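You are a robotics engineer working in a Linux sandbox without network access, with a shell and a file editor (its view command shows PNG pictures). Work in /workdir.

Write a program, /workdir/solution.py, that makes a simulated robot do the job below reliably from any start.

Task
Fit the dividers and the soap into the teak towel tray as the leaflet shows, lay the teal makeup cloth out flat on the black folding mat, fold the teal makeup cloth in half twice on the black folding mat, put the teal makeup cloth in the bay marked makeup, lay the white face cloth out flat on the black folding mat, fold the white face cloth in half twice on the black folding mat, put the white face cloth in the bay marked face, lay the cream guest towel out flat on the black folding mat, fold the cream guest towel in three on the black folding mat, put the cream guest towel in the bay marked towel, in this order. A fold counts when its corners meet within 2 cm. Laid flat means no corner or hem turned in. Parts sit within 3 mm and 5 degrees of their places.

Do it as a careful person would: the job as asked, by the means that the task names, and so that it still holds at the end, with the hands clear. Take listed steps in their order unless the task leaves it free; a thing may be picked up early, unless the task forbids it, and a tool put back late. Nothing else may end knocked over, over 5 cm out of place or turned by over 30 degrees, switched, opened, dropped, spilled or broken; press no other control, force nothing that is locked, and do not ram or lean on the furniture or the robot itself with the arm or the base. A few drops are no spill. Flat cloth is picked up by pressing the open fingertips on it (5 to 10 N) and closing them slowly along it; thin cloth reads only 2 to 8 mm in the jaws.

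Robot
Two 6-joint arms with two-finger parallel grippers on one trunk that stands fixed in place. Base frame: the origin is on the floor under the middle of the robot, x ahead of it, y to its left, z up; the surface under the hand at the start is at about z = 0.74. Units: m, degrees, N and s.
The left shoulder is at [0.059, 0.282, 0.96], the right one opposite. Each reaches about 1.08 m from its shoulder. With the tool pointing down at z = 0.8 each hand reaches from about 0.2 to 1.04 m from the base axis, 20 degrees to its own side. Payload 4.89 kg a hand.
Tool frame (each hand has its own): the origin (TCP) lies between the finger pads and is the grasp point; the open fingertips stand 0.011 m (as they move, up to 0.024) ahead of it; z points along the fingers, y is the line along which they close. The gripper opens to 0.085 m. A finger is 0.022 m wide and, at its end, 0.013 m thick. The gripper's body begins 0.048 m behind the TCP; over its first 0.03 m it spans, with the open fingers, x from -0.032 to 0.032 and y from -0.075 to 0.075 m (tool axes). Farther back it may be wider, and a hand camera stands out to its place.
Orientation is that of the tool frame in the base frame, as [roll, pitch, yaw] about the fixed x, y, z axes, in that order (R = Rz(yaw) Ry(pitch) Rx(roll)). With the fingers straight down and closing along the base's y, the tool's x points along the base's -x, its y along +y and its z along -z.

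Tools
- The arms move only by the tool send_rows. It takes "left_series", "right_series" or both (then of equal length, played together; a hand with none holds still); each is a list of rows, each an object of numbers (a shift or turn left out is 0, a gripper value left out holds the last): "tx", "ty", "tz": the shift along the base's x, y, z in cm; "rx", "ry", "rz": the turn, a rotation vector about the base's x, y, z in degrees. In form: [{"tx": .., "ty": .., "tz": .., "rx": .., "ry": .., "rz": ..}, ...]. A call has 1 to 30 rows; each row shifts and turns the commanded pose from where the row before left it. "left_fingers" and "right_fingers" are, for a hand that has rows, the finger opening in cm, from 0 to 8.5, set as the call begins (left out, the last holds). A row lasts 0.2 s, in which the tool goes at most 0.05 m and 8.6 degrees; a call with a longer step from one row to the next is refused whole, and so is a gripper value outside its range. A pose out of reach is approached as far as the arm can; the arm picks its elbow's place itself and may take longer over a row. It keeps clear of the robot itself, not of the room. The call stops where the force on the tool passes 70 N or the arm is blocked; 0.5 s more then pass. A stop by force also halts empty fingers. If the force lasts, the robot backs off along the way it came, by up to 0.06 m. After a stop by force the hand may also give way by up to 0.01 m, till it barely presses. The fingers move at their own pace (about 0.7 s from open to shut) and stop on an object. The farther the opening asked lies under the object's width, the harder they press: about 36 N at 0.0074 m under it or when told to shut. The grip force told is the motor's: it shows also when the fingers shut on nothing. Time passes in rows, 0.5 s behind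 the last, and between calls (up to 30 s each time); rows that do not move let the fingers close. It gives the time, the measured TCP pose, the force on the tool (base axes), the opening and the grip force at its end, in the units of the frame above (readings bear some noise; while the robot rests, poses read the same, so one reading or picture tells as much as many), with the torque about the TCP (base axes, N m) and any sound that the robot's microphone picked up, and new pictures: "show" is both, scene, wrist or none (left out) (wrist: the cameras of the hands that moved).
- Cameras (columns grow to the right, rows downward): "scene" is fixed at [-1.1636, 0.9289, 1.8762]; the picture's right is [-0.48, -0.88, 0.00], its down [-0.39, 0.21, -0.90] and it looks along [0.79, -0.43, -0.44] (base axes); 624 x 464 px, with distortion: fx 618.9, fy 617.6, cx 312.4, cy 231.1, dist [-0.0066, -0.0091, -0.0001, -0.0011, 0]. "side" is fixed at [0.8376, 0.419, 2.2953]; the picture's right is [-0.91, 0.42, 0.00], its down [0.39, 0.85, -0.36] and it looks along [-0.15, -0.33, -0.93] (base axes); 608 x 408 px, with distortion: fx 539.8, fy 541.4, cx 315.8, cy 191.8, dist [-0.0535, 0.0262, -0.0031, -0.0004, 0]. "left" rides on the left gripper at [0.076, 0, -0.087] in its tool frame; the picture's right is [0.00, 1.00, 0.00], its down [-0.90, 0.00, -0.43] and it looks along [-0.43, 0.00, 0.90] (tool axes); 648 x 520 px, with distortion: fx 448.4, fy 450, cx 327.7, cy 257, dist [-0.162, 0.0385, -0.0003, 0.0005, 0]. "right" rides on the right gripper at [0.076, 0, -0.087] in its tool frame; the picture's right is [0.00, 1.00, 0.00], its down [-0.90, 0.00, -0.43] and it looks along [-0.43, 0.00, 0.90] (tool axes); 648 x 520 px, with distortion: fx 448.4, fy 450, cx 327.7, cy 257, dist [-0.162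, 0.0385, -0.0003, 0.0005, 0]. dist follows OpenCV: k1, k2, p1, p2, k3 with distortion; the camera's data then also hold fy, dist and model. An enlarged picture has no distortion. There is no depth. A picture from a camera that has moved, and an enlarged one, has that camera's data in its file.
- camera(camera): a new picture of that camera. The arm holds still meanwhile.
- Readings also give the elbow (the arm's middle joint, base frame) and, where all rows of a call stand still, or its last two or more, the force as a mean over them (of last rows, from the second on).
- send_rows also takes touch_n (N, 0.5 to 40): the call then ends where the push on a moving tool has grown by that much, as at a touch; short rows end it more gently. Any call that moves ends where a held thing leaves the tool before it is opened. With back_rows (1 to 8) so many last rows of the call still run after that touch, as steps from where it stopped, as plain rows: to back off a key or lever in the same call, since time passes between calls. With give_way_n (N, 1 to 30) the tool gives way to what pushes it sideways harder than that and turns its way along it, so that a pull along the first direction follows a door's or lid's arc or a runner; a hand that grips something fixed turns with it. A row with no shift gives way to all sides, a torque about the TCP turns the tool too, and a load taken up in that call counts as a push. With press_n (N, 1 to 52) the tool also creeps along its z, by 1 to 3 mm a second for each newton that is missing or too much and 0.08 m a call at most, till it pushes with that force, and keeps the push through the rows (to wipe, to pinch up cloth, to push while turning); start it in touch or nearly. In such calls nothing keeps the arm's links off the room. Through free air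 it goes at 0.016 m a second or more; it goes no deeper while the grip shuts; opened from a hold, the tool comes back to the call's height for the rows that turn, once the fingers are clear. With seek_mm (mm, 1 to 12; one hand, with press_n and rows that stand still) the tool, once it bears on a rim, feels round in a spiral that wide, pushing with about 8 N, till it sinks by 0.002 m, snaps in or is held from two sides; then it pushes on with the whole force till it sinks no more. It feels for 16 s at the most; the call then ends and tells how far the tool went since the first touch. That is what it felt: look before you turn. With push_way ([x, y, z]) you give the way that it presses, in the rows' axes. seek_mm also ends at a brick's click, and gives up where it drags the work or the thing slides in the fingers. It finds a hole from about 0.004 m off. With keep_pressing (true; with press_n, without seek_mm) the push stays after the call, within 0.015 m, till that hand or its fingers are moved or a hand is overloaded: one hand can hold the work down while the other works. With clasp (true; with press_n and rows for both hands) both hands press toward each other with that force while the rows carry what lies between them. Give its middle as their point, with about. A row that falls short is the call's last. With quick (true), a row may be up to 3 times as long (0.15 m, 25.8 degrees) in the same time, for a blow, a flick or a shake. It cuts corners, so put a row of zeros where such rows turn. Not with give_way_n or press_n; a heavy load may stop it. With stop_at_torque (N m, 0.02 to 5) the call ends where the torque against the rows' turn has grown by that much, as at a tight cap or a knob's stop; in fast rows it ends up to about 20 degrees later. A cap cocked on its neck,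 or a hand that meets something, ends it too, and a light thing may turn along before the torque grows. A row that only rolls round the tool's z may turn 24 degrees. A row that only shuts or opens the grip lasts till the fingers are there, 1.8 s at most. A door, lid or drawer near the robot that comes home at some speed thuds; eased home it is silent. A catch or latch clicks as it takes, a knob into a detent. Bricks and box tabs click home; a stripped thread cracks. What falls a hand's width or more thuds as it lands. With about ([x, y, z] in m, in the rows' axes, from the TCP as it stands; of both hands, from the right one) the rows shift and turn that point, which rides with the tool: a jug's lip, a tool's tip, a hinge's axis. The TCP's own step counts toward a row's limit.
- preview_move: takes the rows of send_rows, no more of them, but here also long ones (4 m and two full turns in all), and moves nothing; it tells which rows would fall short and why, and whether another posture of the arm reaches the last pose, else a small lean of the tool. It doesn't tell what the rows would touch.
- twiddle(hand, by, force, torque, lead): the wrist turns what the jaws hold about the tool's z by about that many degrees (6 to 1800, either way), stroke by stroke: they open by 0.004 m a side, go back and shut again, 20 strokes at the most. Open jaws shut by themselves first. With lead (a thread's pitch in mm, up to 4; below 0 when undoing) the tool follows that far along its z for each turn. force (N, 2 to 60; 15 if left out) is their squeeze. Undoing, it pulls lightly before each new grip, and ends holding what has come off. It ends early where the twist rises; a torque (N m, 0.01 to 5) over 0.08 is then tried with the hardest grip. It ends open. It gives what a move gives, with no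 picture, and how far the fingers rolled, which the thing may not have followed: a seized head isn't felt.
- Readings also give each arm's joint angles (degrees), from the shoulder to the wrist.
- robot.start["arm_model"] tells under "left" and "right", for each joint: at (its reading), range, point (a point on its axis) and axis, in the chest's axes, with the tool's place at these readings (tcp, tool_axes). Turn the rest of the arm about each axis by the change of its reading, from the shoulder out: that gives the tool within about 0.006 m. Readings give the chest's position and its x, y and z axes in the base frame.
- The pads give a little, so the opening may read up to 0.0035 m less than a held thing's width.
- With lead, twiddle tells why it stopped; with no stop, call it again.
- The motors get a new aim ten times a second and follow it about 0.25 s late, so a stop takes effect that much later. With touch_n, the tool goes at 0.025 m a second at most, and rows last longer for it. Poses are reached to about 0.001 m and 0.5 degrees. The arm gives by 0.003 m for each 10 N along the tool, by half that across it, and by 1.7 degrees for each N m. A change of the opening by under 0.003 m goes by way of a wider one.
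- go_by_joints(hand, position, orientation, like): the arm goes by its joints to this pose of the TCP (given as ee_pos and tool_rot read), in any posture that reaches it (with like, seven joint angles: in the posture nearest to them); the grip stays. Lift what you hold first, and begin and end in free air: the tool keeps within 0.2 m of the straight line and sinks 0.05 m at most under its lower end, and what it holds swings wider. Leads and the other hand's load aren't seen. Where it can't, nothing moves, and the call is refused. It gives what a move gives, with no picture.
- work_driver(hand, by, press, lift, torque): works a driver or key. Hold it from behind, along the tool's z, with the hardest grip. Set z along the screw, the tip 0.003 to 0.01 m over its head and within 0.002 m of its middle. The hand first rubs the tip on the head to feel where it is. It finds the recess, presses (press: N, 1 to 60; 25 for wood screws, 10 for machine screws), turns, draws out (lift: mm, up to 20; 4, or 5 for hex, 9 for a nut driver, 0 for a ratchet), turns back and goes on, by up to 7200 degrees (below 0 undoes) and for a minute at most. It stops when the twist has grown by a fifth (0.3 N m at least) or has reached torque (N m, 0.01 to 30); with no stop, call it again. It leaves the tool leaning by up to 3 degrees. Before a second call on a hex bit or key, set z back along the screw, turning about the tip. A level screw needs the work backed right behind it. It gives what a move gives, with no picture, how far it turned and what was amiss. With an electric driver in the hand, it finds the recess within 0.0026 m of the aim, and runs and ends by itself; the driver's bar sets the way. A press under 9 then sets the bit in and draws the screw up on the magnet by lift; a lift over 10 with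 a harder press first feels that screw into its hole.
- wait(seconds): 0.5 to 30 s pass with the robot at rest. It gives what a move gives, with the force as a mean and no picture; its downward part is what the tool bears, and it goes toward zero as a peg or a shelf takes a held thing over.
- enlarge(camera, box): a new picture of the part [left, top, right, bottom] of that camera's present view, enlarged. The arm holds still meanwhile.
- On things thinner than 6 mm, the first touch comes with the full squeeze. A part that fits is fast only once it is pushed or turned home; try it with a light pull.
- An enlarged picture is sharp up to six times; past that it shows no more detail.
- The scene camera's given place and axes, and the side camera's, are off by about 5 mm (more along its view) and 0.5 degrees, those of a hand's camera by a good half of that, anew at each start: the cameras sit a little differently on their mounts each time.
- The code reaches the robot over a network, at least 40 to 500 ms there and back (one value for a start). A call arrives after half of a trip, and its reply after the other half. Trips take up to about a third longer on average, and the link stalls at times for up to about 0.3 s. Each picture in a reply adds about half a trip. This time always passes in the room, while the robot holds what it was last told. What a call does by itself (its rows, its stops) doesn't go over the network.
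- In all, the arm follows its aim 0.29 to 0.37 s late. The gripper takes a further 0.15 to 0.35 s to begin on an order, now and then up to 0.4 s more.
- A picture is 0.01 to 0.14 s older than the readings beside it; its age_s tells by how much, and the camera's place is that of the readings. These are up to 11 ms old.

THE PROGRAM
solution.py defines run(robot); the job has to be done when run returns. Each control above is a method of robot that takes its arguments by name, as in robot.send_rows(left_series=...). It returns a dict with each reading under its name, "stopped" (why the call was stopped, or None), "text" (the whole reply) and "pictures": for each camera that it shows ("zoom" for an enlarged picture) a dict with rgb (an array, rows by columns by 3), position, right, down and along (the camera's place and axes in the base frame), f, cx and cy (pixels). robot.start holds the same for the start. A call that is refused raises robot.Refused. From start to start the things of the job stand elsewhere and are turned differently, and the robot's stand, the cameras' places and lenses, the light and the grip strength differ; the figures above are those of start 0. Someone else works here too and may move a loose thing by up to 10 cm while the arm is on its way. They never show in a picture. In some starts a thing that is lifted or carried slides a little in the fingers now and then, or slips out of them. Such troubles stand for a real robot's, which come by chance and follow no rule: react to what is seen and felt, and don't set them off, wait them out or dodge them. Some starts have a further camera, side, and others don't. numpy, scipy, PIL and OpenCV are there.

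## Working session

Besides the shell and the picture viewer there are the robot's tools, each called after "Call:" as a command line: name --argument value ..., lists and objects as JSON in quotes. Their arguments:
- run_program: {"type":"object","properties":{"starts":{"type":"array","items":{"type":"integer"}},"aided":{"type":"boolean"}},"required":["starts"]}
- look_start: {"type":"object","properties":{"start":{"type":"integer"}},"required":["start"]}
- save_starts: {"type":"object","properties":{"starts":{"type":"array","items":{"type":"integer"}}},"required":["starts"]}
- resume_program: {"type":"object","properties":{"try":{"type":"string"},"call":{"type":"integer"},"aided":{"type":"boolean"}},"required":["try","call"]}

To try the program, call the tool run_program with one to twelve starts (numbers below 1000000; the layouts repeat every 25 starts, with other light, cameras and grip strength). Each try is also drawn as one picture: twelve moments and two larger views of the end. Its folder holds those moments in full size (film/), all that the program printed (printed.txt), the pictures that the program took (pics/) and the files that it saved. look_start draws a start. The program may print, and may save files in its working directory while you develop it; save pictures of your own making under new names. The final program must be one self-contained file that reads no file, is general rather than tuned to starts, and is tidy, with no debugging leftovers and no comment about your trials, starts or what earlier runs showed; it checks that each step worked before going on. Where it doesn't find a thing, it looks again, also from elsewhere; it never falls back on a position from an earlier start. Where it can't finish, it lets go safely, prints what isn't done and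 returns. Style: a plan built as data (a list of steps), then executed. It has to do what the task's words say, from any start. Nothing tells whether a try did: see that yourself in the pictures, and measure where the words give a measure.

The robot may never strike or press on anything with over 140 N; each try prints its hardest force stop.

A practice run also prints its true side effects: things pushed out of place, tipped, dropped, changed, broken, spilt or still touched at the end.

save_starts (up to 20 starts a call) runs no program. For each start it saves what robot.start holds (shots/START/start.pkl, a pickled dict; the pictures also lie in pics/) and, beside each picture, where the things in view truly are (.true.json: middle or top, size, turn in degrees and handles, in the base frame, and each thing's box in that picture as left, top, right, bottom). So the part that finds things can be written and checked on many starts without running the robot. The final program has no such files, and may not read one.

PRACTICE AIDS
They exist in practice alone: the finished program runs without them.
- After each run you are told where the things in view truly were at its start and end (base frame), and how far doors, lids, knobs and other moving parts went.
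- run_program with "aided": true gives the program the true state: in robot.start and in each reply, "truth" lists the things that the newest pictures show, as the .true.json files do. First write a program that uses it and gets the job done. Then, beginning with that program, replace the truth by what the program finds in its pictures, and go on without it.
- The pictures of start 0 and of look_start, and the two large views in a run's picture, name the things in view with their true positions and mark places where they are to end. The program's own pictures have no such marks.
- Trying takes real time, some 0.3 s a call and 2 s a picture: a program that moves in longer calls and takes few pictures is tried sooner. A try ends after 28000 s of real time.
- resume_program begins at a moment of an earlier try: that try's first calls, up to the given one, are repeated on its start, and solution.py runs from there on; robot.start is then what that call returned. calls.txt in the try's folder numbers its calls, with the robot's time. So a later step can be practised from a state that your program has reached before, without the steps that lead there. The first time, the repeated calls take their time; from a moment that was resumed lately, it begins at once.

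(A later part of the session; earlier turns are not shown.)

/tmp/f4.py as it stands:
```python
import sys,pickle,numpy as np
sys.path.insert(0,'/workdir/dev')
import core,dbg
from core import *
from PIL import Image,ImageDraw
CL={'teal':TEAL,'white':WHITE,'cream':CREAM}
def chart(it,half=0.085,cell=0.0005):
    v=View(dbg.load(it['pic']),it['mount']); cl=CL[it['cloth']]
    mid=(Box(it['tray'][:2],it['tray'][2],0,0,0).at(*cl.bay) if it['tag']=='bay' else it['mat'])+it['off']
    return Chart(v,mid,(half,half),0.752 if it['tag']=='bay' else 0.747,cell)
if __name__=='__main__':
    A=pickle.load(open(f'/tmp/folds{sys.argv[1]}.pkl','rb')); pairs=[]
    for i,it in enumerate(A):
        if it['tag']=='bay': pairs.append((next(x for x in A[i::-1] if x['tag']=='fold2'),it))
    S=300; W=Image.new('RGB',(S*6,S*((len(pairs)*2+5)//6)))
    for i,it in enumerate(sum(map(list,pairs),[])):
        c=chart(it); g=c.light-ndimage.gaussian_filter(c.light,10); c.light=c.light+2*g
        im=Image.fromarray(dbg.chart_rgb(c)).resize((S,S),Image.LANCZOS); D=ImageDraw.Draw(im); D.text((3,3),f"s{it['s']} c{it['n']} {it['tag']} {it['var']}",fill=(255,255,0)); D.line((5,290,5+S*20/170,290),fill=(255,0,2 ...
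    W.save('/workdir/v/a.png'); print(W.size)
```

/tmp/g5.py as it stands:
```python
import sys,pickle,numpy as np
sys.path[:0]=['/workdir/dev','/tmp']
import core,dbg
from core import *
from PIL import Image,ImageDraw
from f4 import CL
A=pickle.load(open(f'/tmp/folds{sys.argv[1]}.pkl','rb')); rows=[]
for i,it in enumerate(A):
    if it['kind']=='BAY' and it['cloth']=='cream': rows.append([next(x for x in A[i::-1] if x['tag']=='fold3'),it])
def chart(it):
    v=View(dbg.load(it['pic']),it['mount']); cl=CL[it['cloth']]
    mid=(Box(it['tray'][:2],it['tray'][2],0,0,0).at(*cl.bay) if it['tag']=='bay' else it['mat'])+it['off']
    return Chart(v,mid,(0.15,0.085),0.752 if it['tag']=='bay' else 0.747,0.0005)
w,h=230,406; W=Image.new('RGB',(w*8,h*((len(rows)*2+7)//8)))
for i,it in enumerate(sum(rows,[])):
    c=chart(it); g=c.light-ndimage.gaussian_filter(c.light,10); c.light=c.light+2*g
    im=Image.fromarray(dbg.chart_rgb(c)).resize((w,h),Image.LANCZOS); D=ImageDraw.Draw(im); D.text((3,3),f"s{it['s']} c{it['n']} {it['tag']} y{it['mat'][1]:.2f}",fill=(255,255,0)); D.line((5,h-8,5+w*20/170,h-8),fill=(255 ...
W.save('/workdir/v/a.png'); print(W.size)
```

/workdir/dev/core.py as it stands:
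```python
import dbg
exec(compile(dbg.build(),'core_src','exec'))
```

View /workdir/v/a.png

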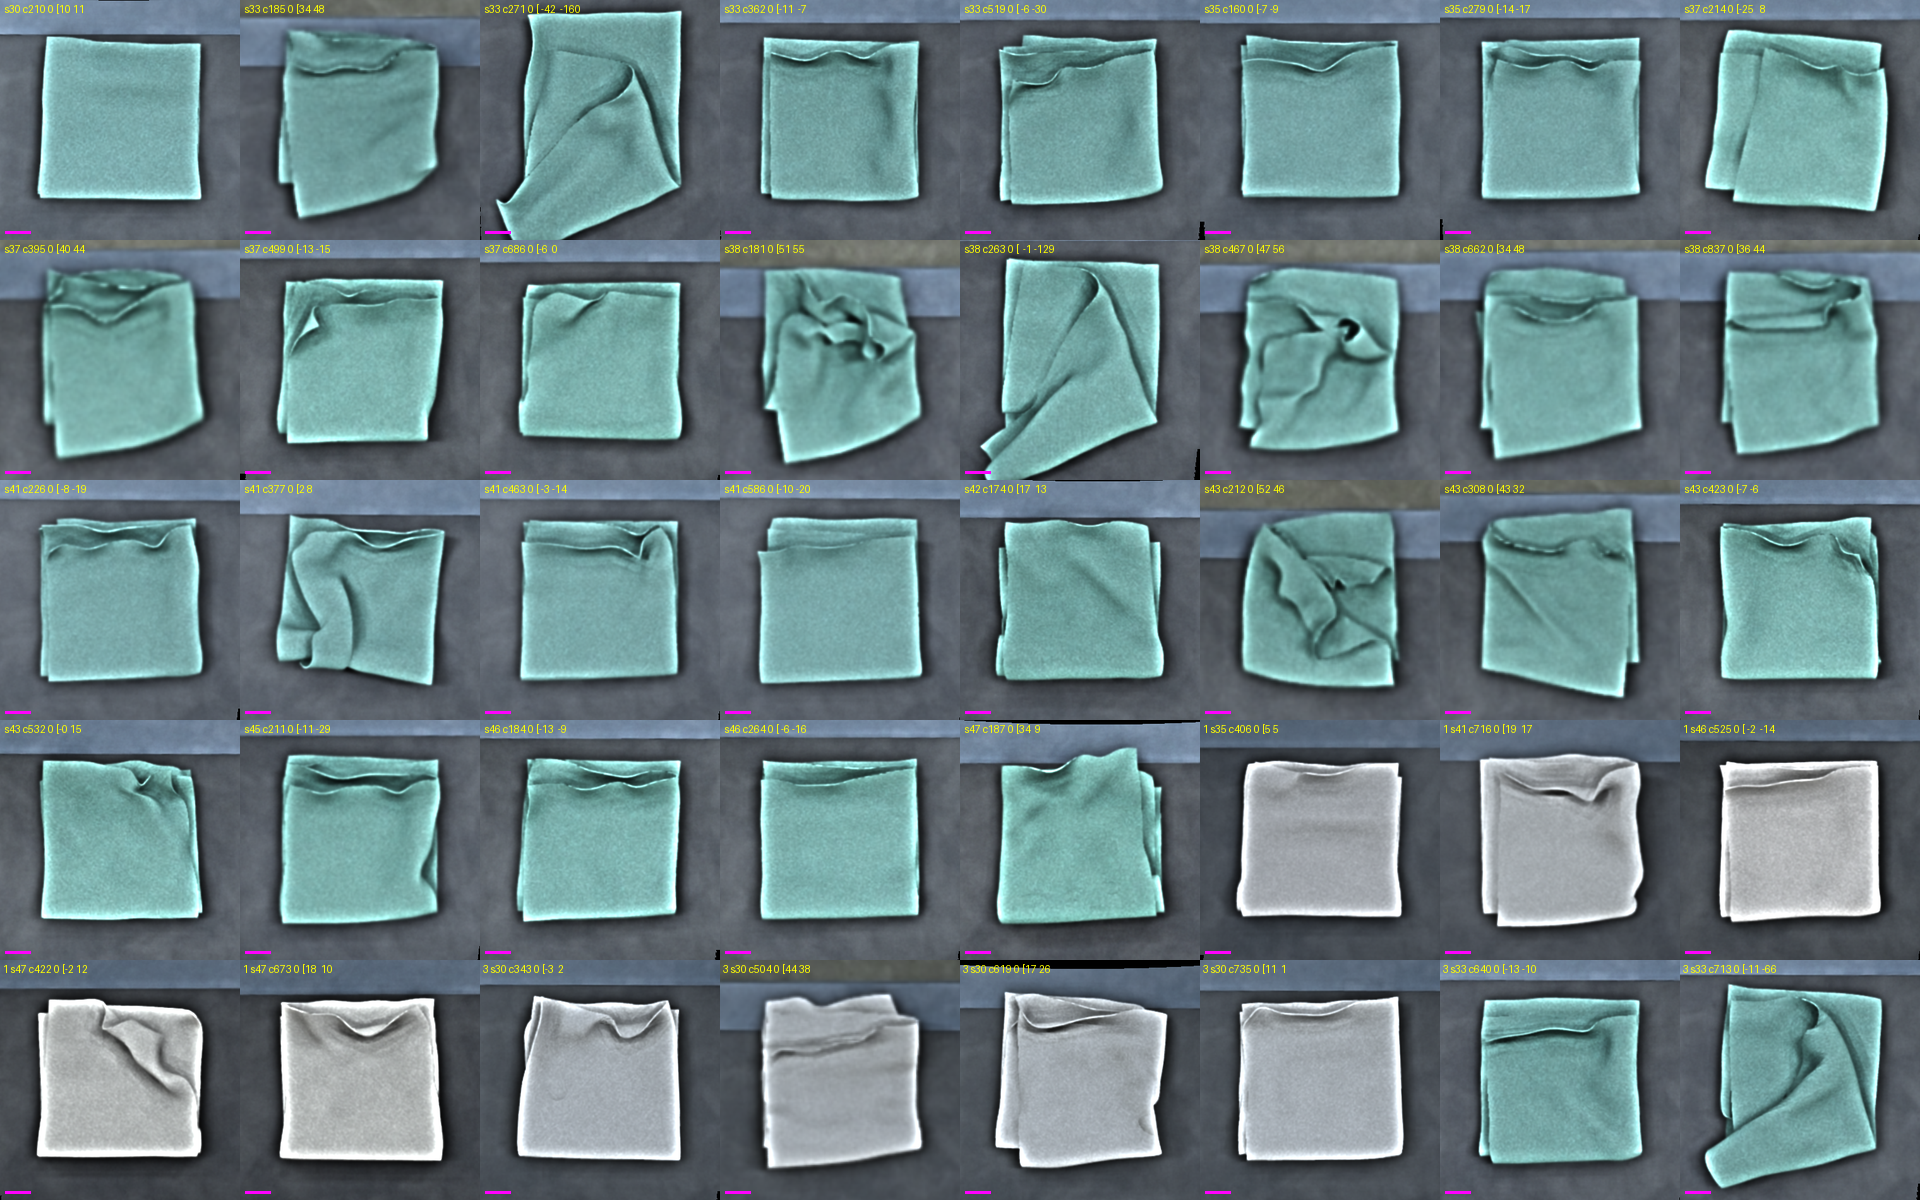

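```bash
cd /workdir; cat runs/024_start48/printed.txt | cut -c1-200; grep -n -i "stopp\|# P\|force" runs/024_start48/log.txt | cut -c1-330 | head -30; grep -n "# P" runs/024_start43/log.txt | tail -12 | cut -c1-200
```

```text
344 s, failed: lay the teal makeup cloth out flat: stopped in row 8 (left hand): the force
351 s, failed: lay the teal makeup cloth out flat: stopped in row 4 (left hand): the force
359 s, failed: lay the teal makeup cloth out flat: stopped in row 3 (left hand): the force
366 s, failed: lay the teal makeup cloth out flat: stopped in row 3 (left hand): the force
373 s, failed: lay the teal makeup cloth out flat: stopped in row 3 (left hand): the force
381 s, failed: lay the teal makeup cloth out flat: stopped in row 3 (left hand): the force
20:# P 32 s, done: find the mat and calibrate the hand cameras
58:# pressed long divider 0.10709999999999999 -0.0003999634459189716 [0. 0.]
62:# pressed long divider -0.10709999999999999 -0.0002998172299286672 [0. 0.]
64:# P 94 s, done: fit the long divider
100:# pressed short divider 0.047099999999999996 0.00010032898606171514 [0. 0.]
104:# pressed short divider -0.047099999999999996 -0.00019963446035831112 [0. 0.]
106:# P 149 s, done: fit the short divider
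141:# pocket [-0.507  0.668] -0.4163632772030468
142:# P 190 s, done: fit the soap
155:# pinched 0.05 [('left', 0.0062, 29.6, 0)]
170:# pinched 0.05 [('left', 0.0024, 38.6, 0)]
171:113 t=244.2 (5) 19  L [0.5583,-0.0362,0.9425] [-179,0,-137] F[0.3,0.1,0.6] w0.0003 g31.6 stopped in row 6 (left hand): the held thing left the tool; the commanded pose is now the measured one
172:# P    stopped in row 6 (left hand): the held thing left the tool; the commanded pose is now the measured one
180:# plan False True
189:# pinched 0.034 [('left', 0.0025, 38.8, 10), ('right', 0.0027, 38.5, 13)]
190:126 t=276.4 (13) 16  L [0.5331,0.0368,0.9681] [179,13,68] F[-0.5,0.2,0.2] w0.0 g31.7 R [0.5026,-0.0368,0.9734] [-179,16,-111] F[-0.6,-0.6,0.1] w0.0 g28.4 stopped in row 7 (right hand): the held thing left the tool; the commanded pose is now the measured one
191:# P    stopped in row 7 (right hand): the held thing left the tool; the commanded pose is now the measured one
205:# pinched 0.05 [('left', 0.0091, 37.3, 0)]
206:137 t=303.8 (7) 20  L [0.5513,-0.0102,0.9353] [180,0,72] F[-0.3,-0.3,0.7] w0.0 g0.2 stopped in row 6 (left hand): the held thing left the tool; the commanded pose is now the measured one
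207:# P    stopped in row 6 (left hand): the held thing left the tool; the commanded pose is now the measured one
215:# plan False True
222:# pinched 0.034 [('left', 0.0019, 39.2, 16), ('right', 0.0026, 38.8, 16)]
223:148 t=331.7 (11) 19  L [0.5644,0.0065,0.989] [-178,13,151] F[7.0,-7.7,-44.6] w0.0009 g38.4 R [0.6178,-0.0242,0.9966] [-179,19,-26] F[-0.8,0.6,1.2] w0.0 g28.9 stopped in row 8 (right hand): the held thing left the tool; the commanded pose is now the measured one
224:# P    stopped in row 8 (right hand): the held thing left the tool; the commanded pose is now the measured one
229:153 t=343.7 (8) 13 {'left_fingers': 8.5} L [0.5827,-0.0173,0.9733] [-171,0,162] F[0.0,-4.2,-20.1] w0.076 g0.0 R [0.5265,-0.2668,0.9773] [170,12,-69] F[-0.6,0.1,0.0] w0.0147 g0.0 stops so far: 1, the hardest at 101 N stopped in row 8 (left hand): the force on the tool passed its limit at 101 N (the readings are from after the
230:# P 344 s, failed: lay the teal makeup cloth out flat: stopped in row 8 (left hand): the force on the tool passed its limit at 101 N (the readings are from after the stop); the commanded pose is now the measured one
235:157 t=351.2 (7) 7 {'left_fingers': 8.5} L [0.5818,-0.0117,0.9732] [-169,-4,166] F[0.9,-5.5,-21.9] w0.0757 g0.0 R [0.501,-0.3128,0.99] [171,9,-80] F[-0.7,-0.1,1.0] w0.0301 g0.1 stops so far: 2, the hardest at 120 N stopped in row 4 (left hand): the force on the tool passed its limit at 120 N (the readings are from after the s
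236:# P 351 s, failed: lay the teal makeup cloth out flat: stopped in row 4 (left hand): the force on the tool passed its limit at 120 N (the readings are from after the stop); the commanded pose is now the measured one
241:161 t=358.6 (7) 6 {'left_fingers': 8.5} L [0.5843,-0.0071,0.9724] [-168,-7,168] F[0.8,-6.9,-21.6] w0.0758 g0.1 R [0.4793,-0.3493,1.0013] [172,6,-88] F[0.6,0.1,-0.3] w0.0448 g0.1 stops so far: 3, the hardest at 120 N stopped in row 3 (left hand): the force on the tool passed its limit at 80 N (the readings are from after the 
242:# P 359 s, failed: lay the teal makeup cloth out flat: stopped in row 3 (left hand): the force on the tool passed its limit at 80 N (the readings are from after the stop); the commanded pose is now the measured one
799:# P    stopped in row 5 (right hand): the held thing left the tool; the commanded pose is now the measured one
817:# P    stopped in row 8 (left hand): the held thing left the tool; the commanded pose is now the measured one
836:# P    stopped in row 8 (left hand): the held thing left the tool; the commanded pose is now the measured one
854:# P    stopped in row 10 (left hand): the held thing left the tool; the commanded pose is now the measured one
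871:# P    stopped in row 9 (left hand): the force on the tool passed its limit at 70 N (the readings are from after the stop); the commanded pose is now the measured one
888:# P    stopped in row 6 (right hand): the held thing left the tool; the commanded pose is now the measured one
905:# P    stopped in row 4 (right hand): the force on the tool passed its limit at 70 N (the readings are from after the stop); the commanded pose is now the measured one
921:# P    stopped in row 5 (right hand): the held thing left the tool; the commanded pose is now the measured one
937:# P    stopped in row 9 (left hand): the held thing left the tool; the commanded pose is now the measured one
953:# P    stopped in row 8 (left hand): the held thing left the tool; the commanded pose is now the measured one
958:# P Stopping: the teal makeup cloth can't be lifted
962:# P Not done: lay the teal makeup cloth out flat; fold the teal makeup cloth in half; fold the teal makeup cloth in half again; put the teal makeup cloth in its bay; lay the white face cloth out f
```

```bash
cd /workdir; python /tmp/g5.py 024; grep -h "towel" runs/024_*/log.txt | grep "# P" | cut -c1-200
```

```text
(1840, 406)
# P Not done: lay the cream guest towel out flat; fold the cream guest towel in three; put the cream guest towel in its bay; take the hands clear
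# P Not done: lay the teal makeup cloth out flat; fold the teal makeup cloth in half; fold the teal makeup cloth in half again; put the teal makeup cloth in its bay; lay the white face cloth out flat;
# P 1269 s, done: lay the cream guest towel out flat (9 moves, sides 238, 331, 239, 313 mm, corners rounded by 1, 4, 7, 4 mm, 95 % of its area)
# P 1303 s, done: fold the cream guest towel in three (sides 251, 109, 247, 106 mm)
# P 1347 s, done: put the cream guest towel in its bay (sides 241, 111, 225, 119 mm)
# P Not done: lay the white face cloth out flat; fold the white face cloth in half; fold the white face cloth in half again; put the white face cloth in its bay; lay the cream guest towel out flat; fo
# P Not done: lay the teal makeup cloth out flat; fold the teal makeup cloth in half; fold the teal makeup cloth in half again; put the teal makeup cloth in its bay; lay the white face cloth out flat;
# P Not done: lay the white face cloth out flat; fold the white face cloth in half; fold the white face cloth in half again; put the white face cloth in its bay; lay the cream guest towel out flat; fo
# P Not done: lay the white face cloth out flat; fold the white face cloth in half; fold the white face cloth in half again; put the white face cloth in its bay; lay the cream guest towel out flat; fo
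# P Not done: lay the teal makeup cloth out flat; fold the teal makeup cloth in half; fold the teal makeup cloth in half again; put the teal makeup cloth in its bay; lay the white face cloth out flat;
# P 1427 s, done: lay the cream guest towel out flat (12 moves, sides 244, 322, 248, 330 mm, corners rounded by 7, 2, 5, 2 mm, 99 % of its area)
# P 1469 s, done: fold the cream guest towel in three (sides 252, 120, 248, 119 mm)
# P 1525 s, done: put the cream guest towel in its bay (sides 237, 116, 244, 116 mm)
# P 1746 s, done: lay the cream guest towel out flat (8 moves, sides 244, 330, 247, 322 mm, corners rounded by 2, 2, 8, 1 mm, 98 % of its area)
# P 1789 s, failed: fold the cream guest towel in three: folded, its sides are 248, 129, 251, 118 mm and its layers 21 mm apart
# P Not done: lay the cream guest towel out flat; fold the cream guest towel in three; put the cream guest towel in its bay; take the hands clear
# P Not done: fold the white face cloth in half; fold the white face cloth in half again; put the white face cloth in its bay; lay the cream guest towel out flat; fold the cream guest towel in three; 
# P Not done: lay the teal makeup cloth out flat; fold the teal makeup cloth in half; fold the teal makeup cloth in half again; put the teal makeup cloth in its bay; lay the white face cloth out flat;
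```

View /workdir/v/a.png

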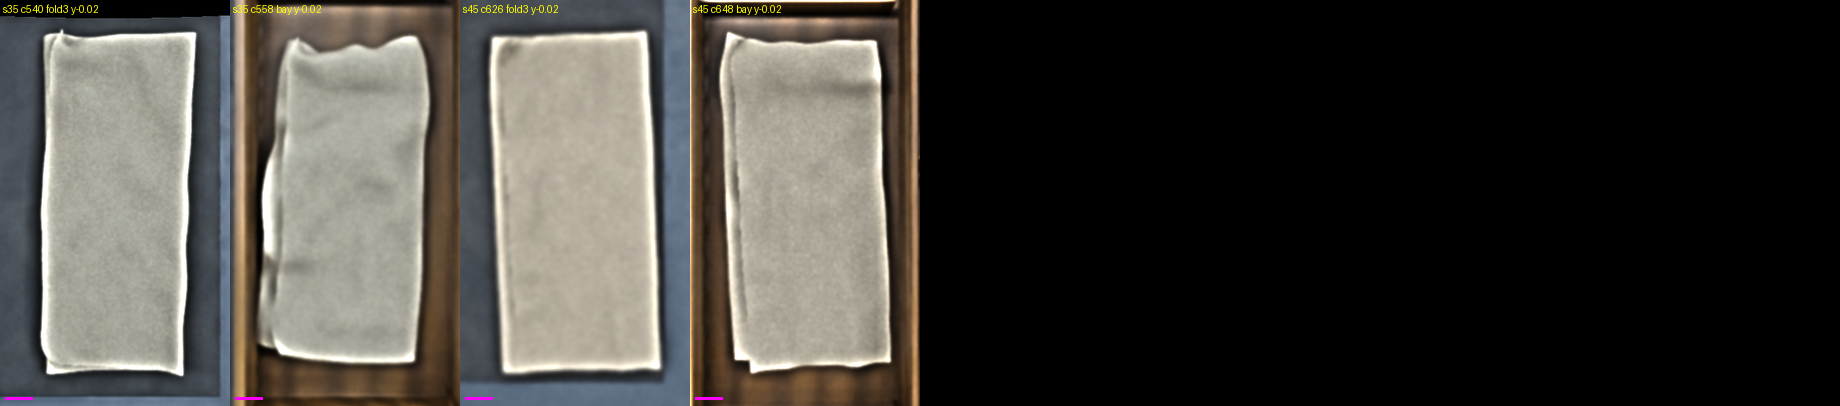

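```bash
cd /workdir; sed -n 196,229p runs/024_start48/log.txt | cut -c1-260; cat /tmp/g5.py
```

```text
131 t=290.4 (2) 15 {'left_fingers': 8.5} L [0.6351,0.0132,1.137] [180,-14,-180] F[-0.3,0.6,0.5] w0.0853 g0.1 R [0.4012,-0.4878,1.0444] [180,0,-120] F[-0.4,-0.5,0.8] w0.0149 g0.0 
132 camera {'camera': 'left'}
# STATE drag 0.289 [145.649 145.432 131.718 132.532] [178.936 212.017] [31.096  9.066 27.535 29.351] [31.487 21.1    4.506 12.594] [-60.037 112.969] [171.269 162.255 105.673 156.717]
# drag_out [ 0.566 -0.044]
133 t=295.2 (3) 14 {'left_fingers': 5.0} L [0.5767,-0.0075,0.8283] [-180,0,72] F[0.0,-0.2,0.2] w0.0504 g0.2 R [0.4012,-0.4879,1.0445] [180,0,-120] F[0.1,-0.5,0.4] w0.0149 g0.1 
134 t=296.8 (2) 3  L [0.5769,-0.0093,0.7705] [180,0,72] F[-0.3,-0.5,-0.3] w0.0504 g0.1 
135 t=298.6 (5) 4 {'press_n': 7} L [0.5768,-0.0096,0.7671] [180,0,72] F[-1.2,0.6,6.5] w0.0506 g1.4 
136 t=301.9 (9) 4 {'left_fingers': 0, 'press_n': 7} L [0.5809,-0.0106,0.7722] [179,0,72] F[9.8,-3.7,7.4] w0.0091 g37.3 
# closed [('left', 0.0091, 37.3)]
# pinched 0.05 [('left', 0.0091, 37.3, 0)]
137 t=303.8 (7) 20  L [0.5513,-0.0102,0.9353] [180,0,72] F[-0.3,-0.3,0.7] w0.0 g0.2 stopped in row 6 (left hand): the held thing left the tool; the commanded pose is now the measured one
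# P    stopped in row 6 (left hand): the held thing left the tool; the commanded pose is now the measured one
138 t=306.8 (3) 10  L [0.5958,-0.0694,0.8057] [180,0,72] F[0.5,0.4,-0.5] w0.0 g0.1 
139 t=308.6 (1) 1 {'left_fingers': 1.5, 'right_fingers': 2.99} L [0.5957,-0.0694,0.8057] [180,0,72] F[0.0,0.9,-0.9] w0.0149 g0.1 R [0.4013,-0.4878,1.0445] [180,0,-120] F[0.1,-0.9,0.0] w0.0299 g0.0 
140 t=310.3 (1) 3  L [0.5963,-0.0714,0.9218] [-180,0,72] F[-0.4,0.0,0.3] w0.0149 g0.1 
141 t=311.5 (1) 1  R [0.4013,-0.4879,1.0445] [180,0,-120] F[0.0,-0.9,0.0] w0.0299 g0.2 
142 t=315.3 (3) 14 {'left_fingers': 8.5} L [0.5799,0.0413,1.1386] [-180,-14,-180] F[0.4,0.1,0.3] w0.0848 g0.0 R [0.4013,-0.4879,1.0445] [180,0,-120] F[0.7,-0.5,-0.8] w0.0299 g0.0 
143 camera {'camera': 'left'}
# STATE drag 0.363 [192.914 161.019 148.288 107.901] [209.192 219.802] [32.779  9.842 22.698  8.219] [ 6.599 28.298  1.353  2.507] [-43.027 111.211] [105.005 157.081 106.83  113.827]
# plan False True
# spread [0.659 0.069] [0.571 0.104] 0.094 None 157 {'right': 0, 'left': -180} [-0.992  0.128] [1, 1, 1, 1, 1, 1]
144 t=322.5 (5) 14 {'left_fingers': 3.4, 'right_fingers': 3.4} L [0.5754,0.0921,0.8299] [-179,16,157] F[0.0,-1.0,0.1] w0.0339 g0.1 R [0.6472,0.0641,0.8313] [178,16,-23] F[-0.7,0.0,0.5] w0.0342 g0.1 
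145 t=325.0 (5) 3  L [0.5738,0.0942,0.7737] [-178,16,157] F[1.1,0.5,2.3] w0.0339 g0.0 R [0.6418,0.0615,0.7725] [179,16,-23] F[0.3,0.0,0.4] w0.0342 g0.1 
146 t=326.8 (5) 4 {'press_n': 7} L [0.5738,0.0933,0.7705] [-178,16,157] F[0.4,-0.1,1.6] w0.0339 g0.1 R [0.6412,0.0619,0.7689] [179,16,-23] F[1.7,-1.8,7.6] w0.0344 g1.3 
147 t=329.4 (9) 4 {'left_fingers': 0, 'right_fingers': 0, 'press_n': 7} L [0.5745,0.0922,0.7714] [-178,16,157] F[-1.4,-1.0,7.0] w0.0019 g39.2 R [0.6408,0.0604,0.7703] [178,16,-23] F[-1.4,-3.1,6.0] w0.0026 g38.8 
# closed [('left', 0.0019, 39.2), ('right', 0.0026, 38.8)]
# pinched 0.034 [('left', 0.0019, 39.2, 16), ('right', 0.0026, 38.8, 16)]
148 t=331.7 (11) 19  L [0.5644,0.0065,0.989] [-178,13,151] F[7.0,-7.7,-44.6] w0.0009 g38.4 R [0.6178,-0.0242,0.9966] [-179,19,-26] F[-0.8,0.6,1.2] w0.0 g28.9 stopped in row 8 (right hand): the held thing left the tool; the commanded pose is now the measured on
# P    stopped in row 8 (right hand): the held thing left the tool; the commanded pose is now the measured one
149 t=335.5 (13) 11  L [0.5782,-0.0536,0.8168] [-180,12,149] F[0.5,0.1,0.6] w0.0009 g39.1 R [0.6242,-0.0875,0.8018] [-179,28,-26] F[-0.1,0.2,0.2] w0.0 g29.1 
150 t=337.1 (6) 1 {'left_fingers': 1.59, 'right_fingers': 1.5} L [0.5781,-0.0539,0.8162] [-180,12,149] F[0.0,0.4,0.6] w0.0152 g0.0 R [0.6242,-0.0874,0.8016] [-179,28,-26] F[0.5,0.4,-0.5] w0.0147 g0.0 
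151 t=338.7 (5) 3  L [0.5758,-0.0528,0.9242] [-180,12,149] F[-0.7,-0.8,-0.7] w0.0152 g0.1 
152 t=340.4 (4) 3  R [0.625,-0.0882,0.9218] [-179,28,-26] F[-0.1,0.9,0.0] w0.0147 g0.0 
153 t=343.7 (8) 13 {'left_fingers': 8.5} L [0.5827,-0.0173,0.9733] [-171,0,162] F[0.0,-4.2,-20.1] w0.076 g0.0 R [0.5265,-0.2668,0.9773] [170,12,-69] F[-0.6,0.1,0.0] w0.0147 g0.0 stops so far: 1, the hardest at 101 N stopped in row 8 (left hand): the force on t
import sys,pickle,numpy as np
sys.path[:0]=['/workdir/dev','/tmp']
import core,dbg
from core import *
from PIL import Image,ImageDraw
from f4 import CL
A=pickle.load(open(f'/tmp/folds{sys.argv[1]}.pkl','rb')); rows=[]
for i,it in enumerate(A):
    if it['kind']=='BAY' and it['cloth']=='cream': rows.append([next(x for x in A[i::-1] if x['tag']=='fold3'),it])
def chart(it):
    v=View(dbg.load(it['pic']),it['mount']); cl=CL[it['cloth']]
    mid=(Box(it['tray'][:2],it['tray'][2],0,0,0).at(*cl.bay) if it['tag']=='bay' else it['mat'])+it['off']
    return Chart(v,mid,(0.15,0.085),0.752 if it['tag']=='bay' else 0.747,0.0005)
w,h=230,406; W=Image.new('RGB',(w*8,h*((len(rows)*2+7)//8)))
for i,it in enumerate(sum(rows,[])):
    c=chart(it); g=c.light-ndimage.gaussian_filter(c.light,10); c.light=c.light+2*g
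    im=Image.fromarray(dbg.chart_rgb(c)).resize((w,h),Image.LANCZOS); D=ImageDraw.Draw(im); D.text((3,3),f"s{it['s']} c{it['n']} {it['tag']} y{it['mat'][1]:.2f}",fill=(255,255,0)); D.line((5,h-8,5+w*20/170,h-8),fill=(255,0,255),width=3); W.paste(im,(i%8*w,i//8*h))
W.save('/workdir/v/a.png'); print(W.size)
```

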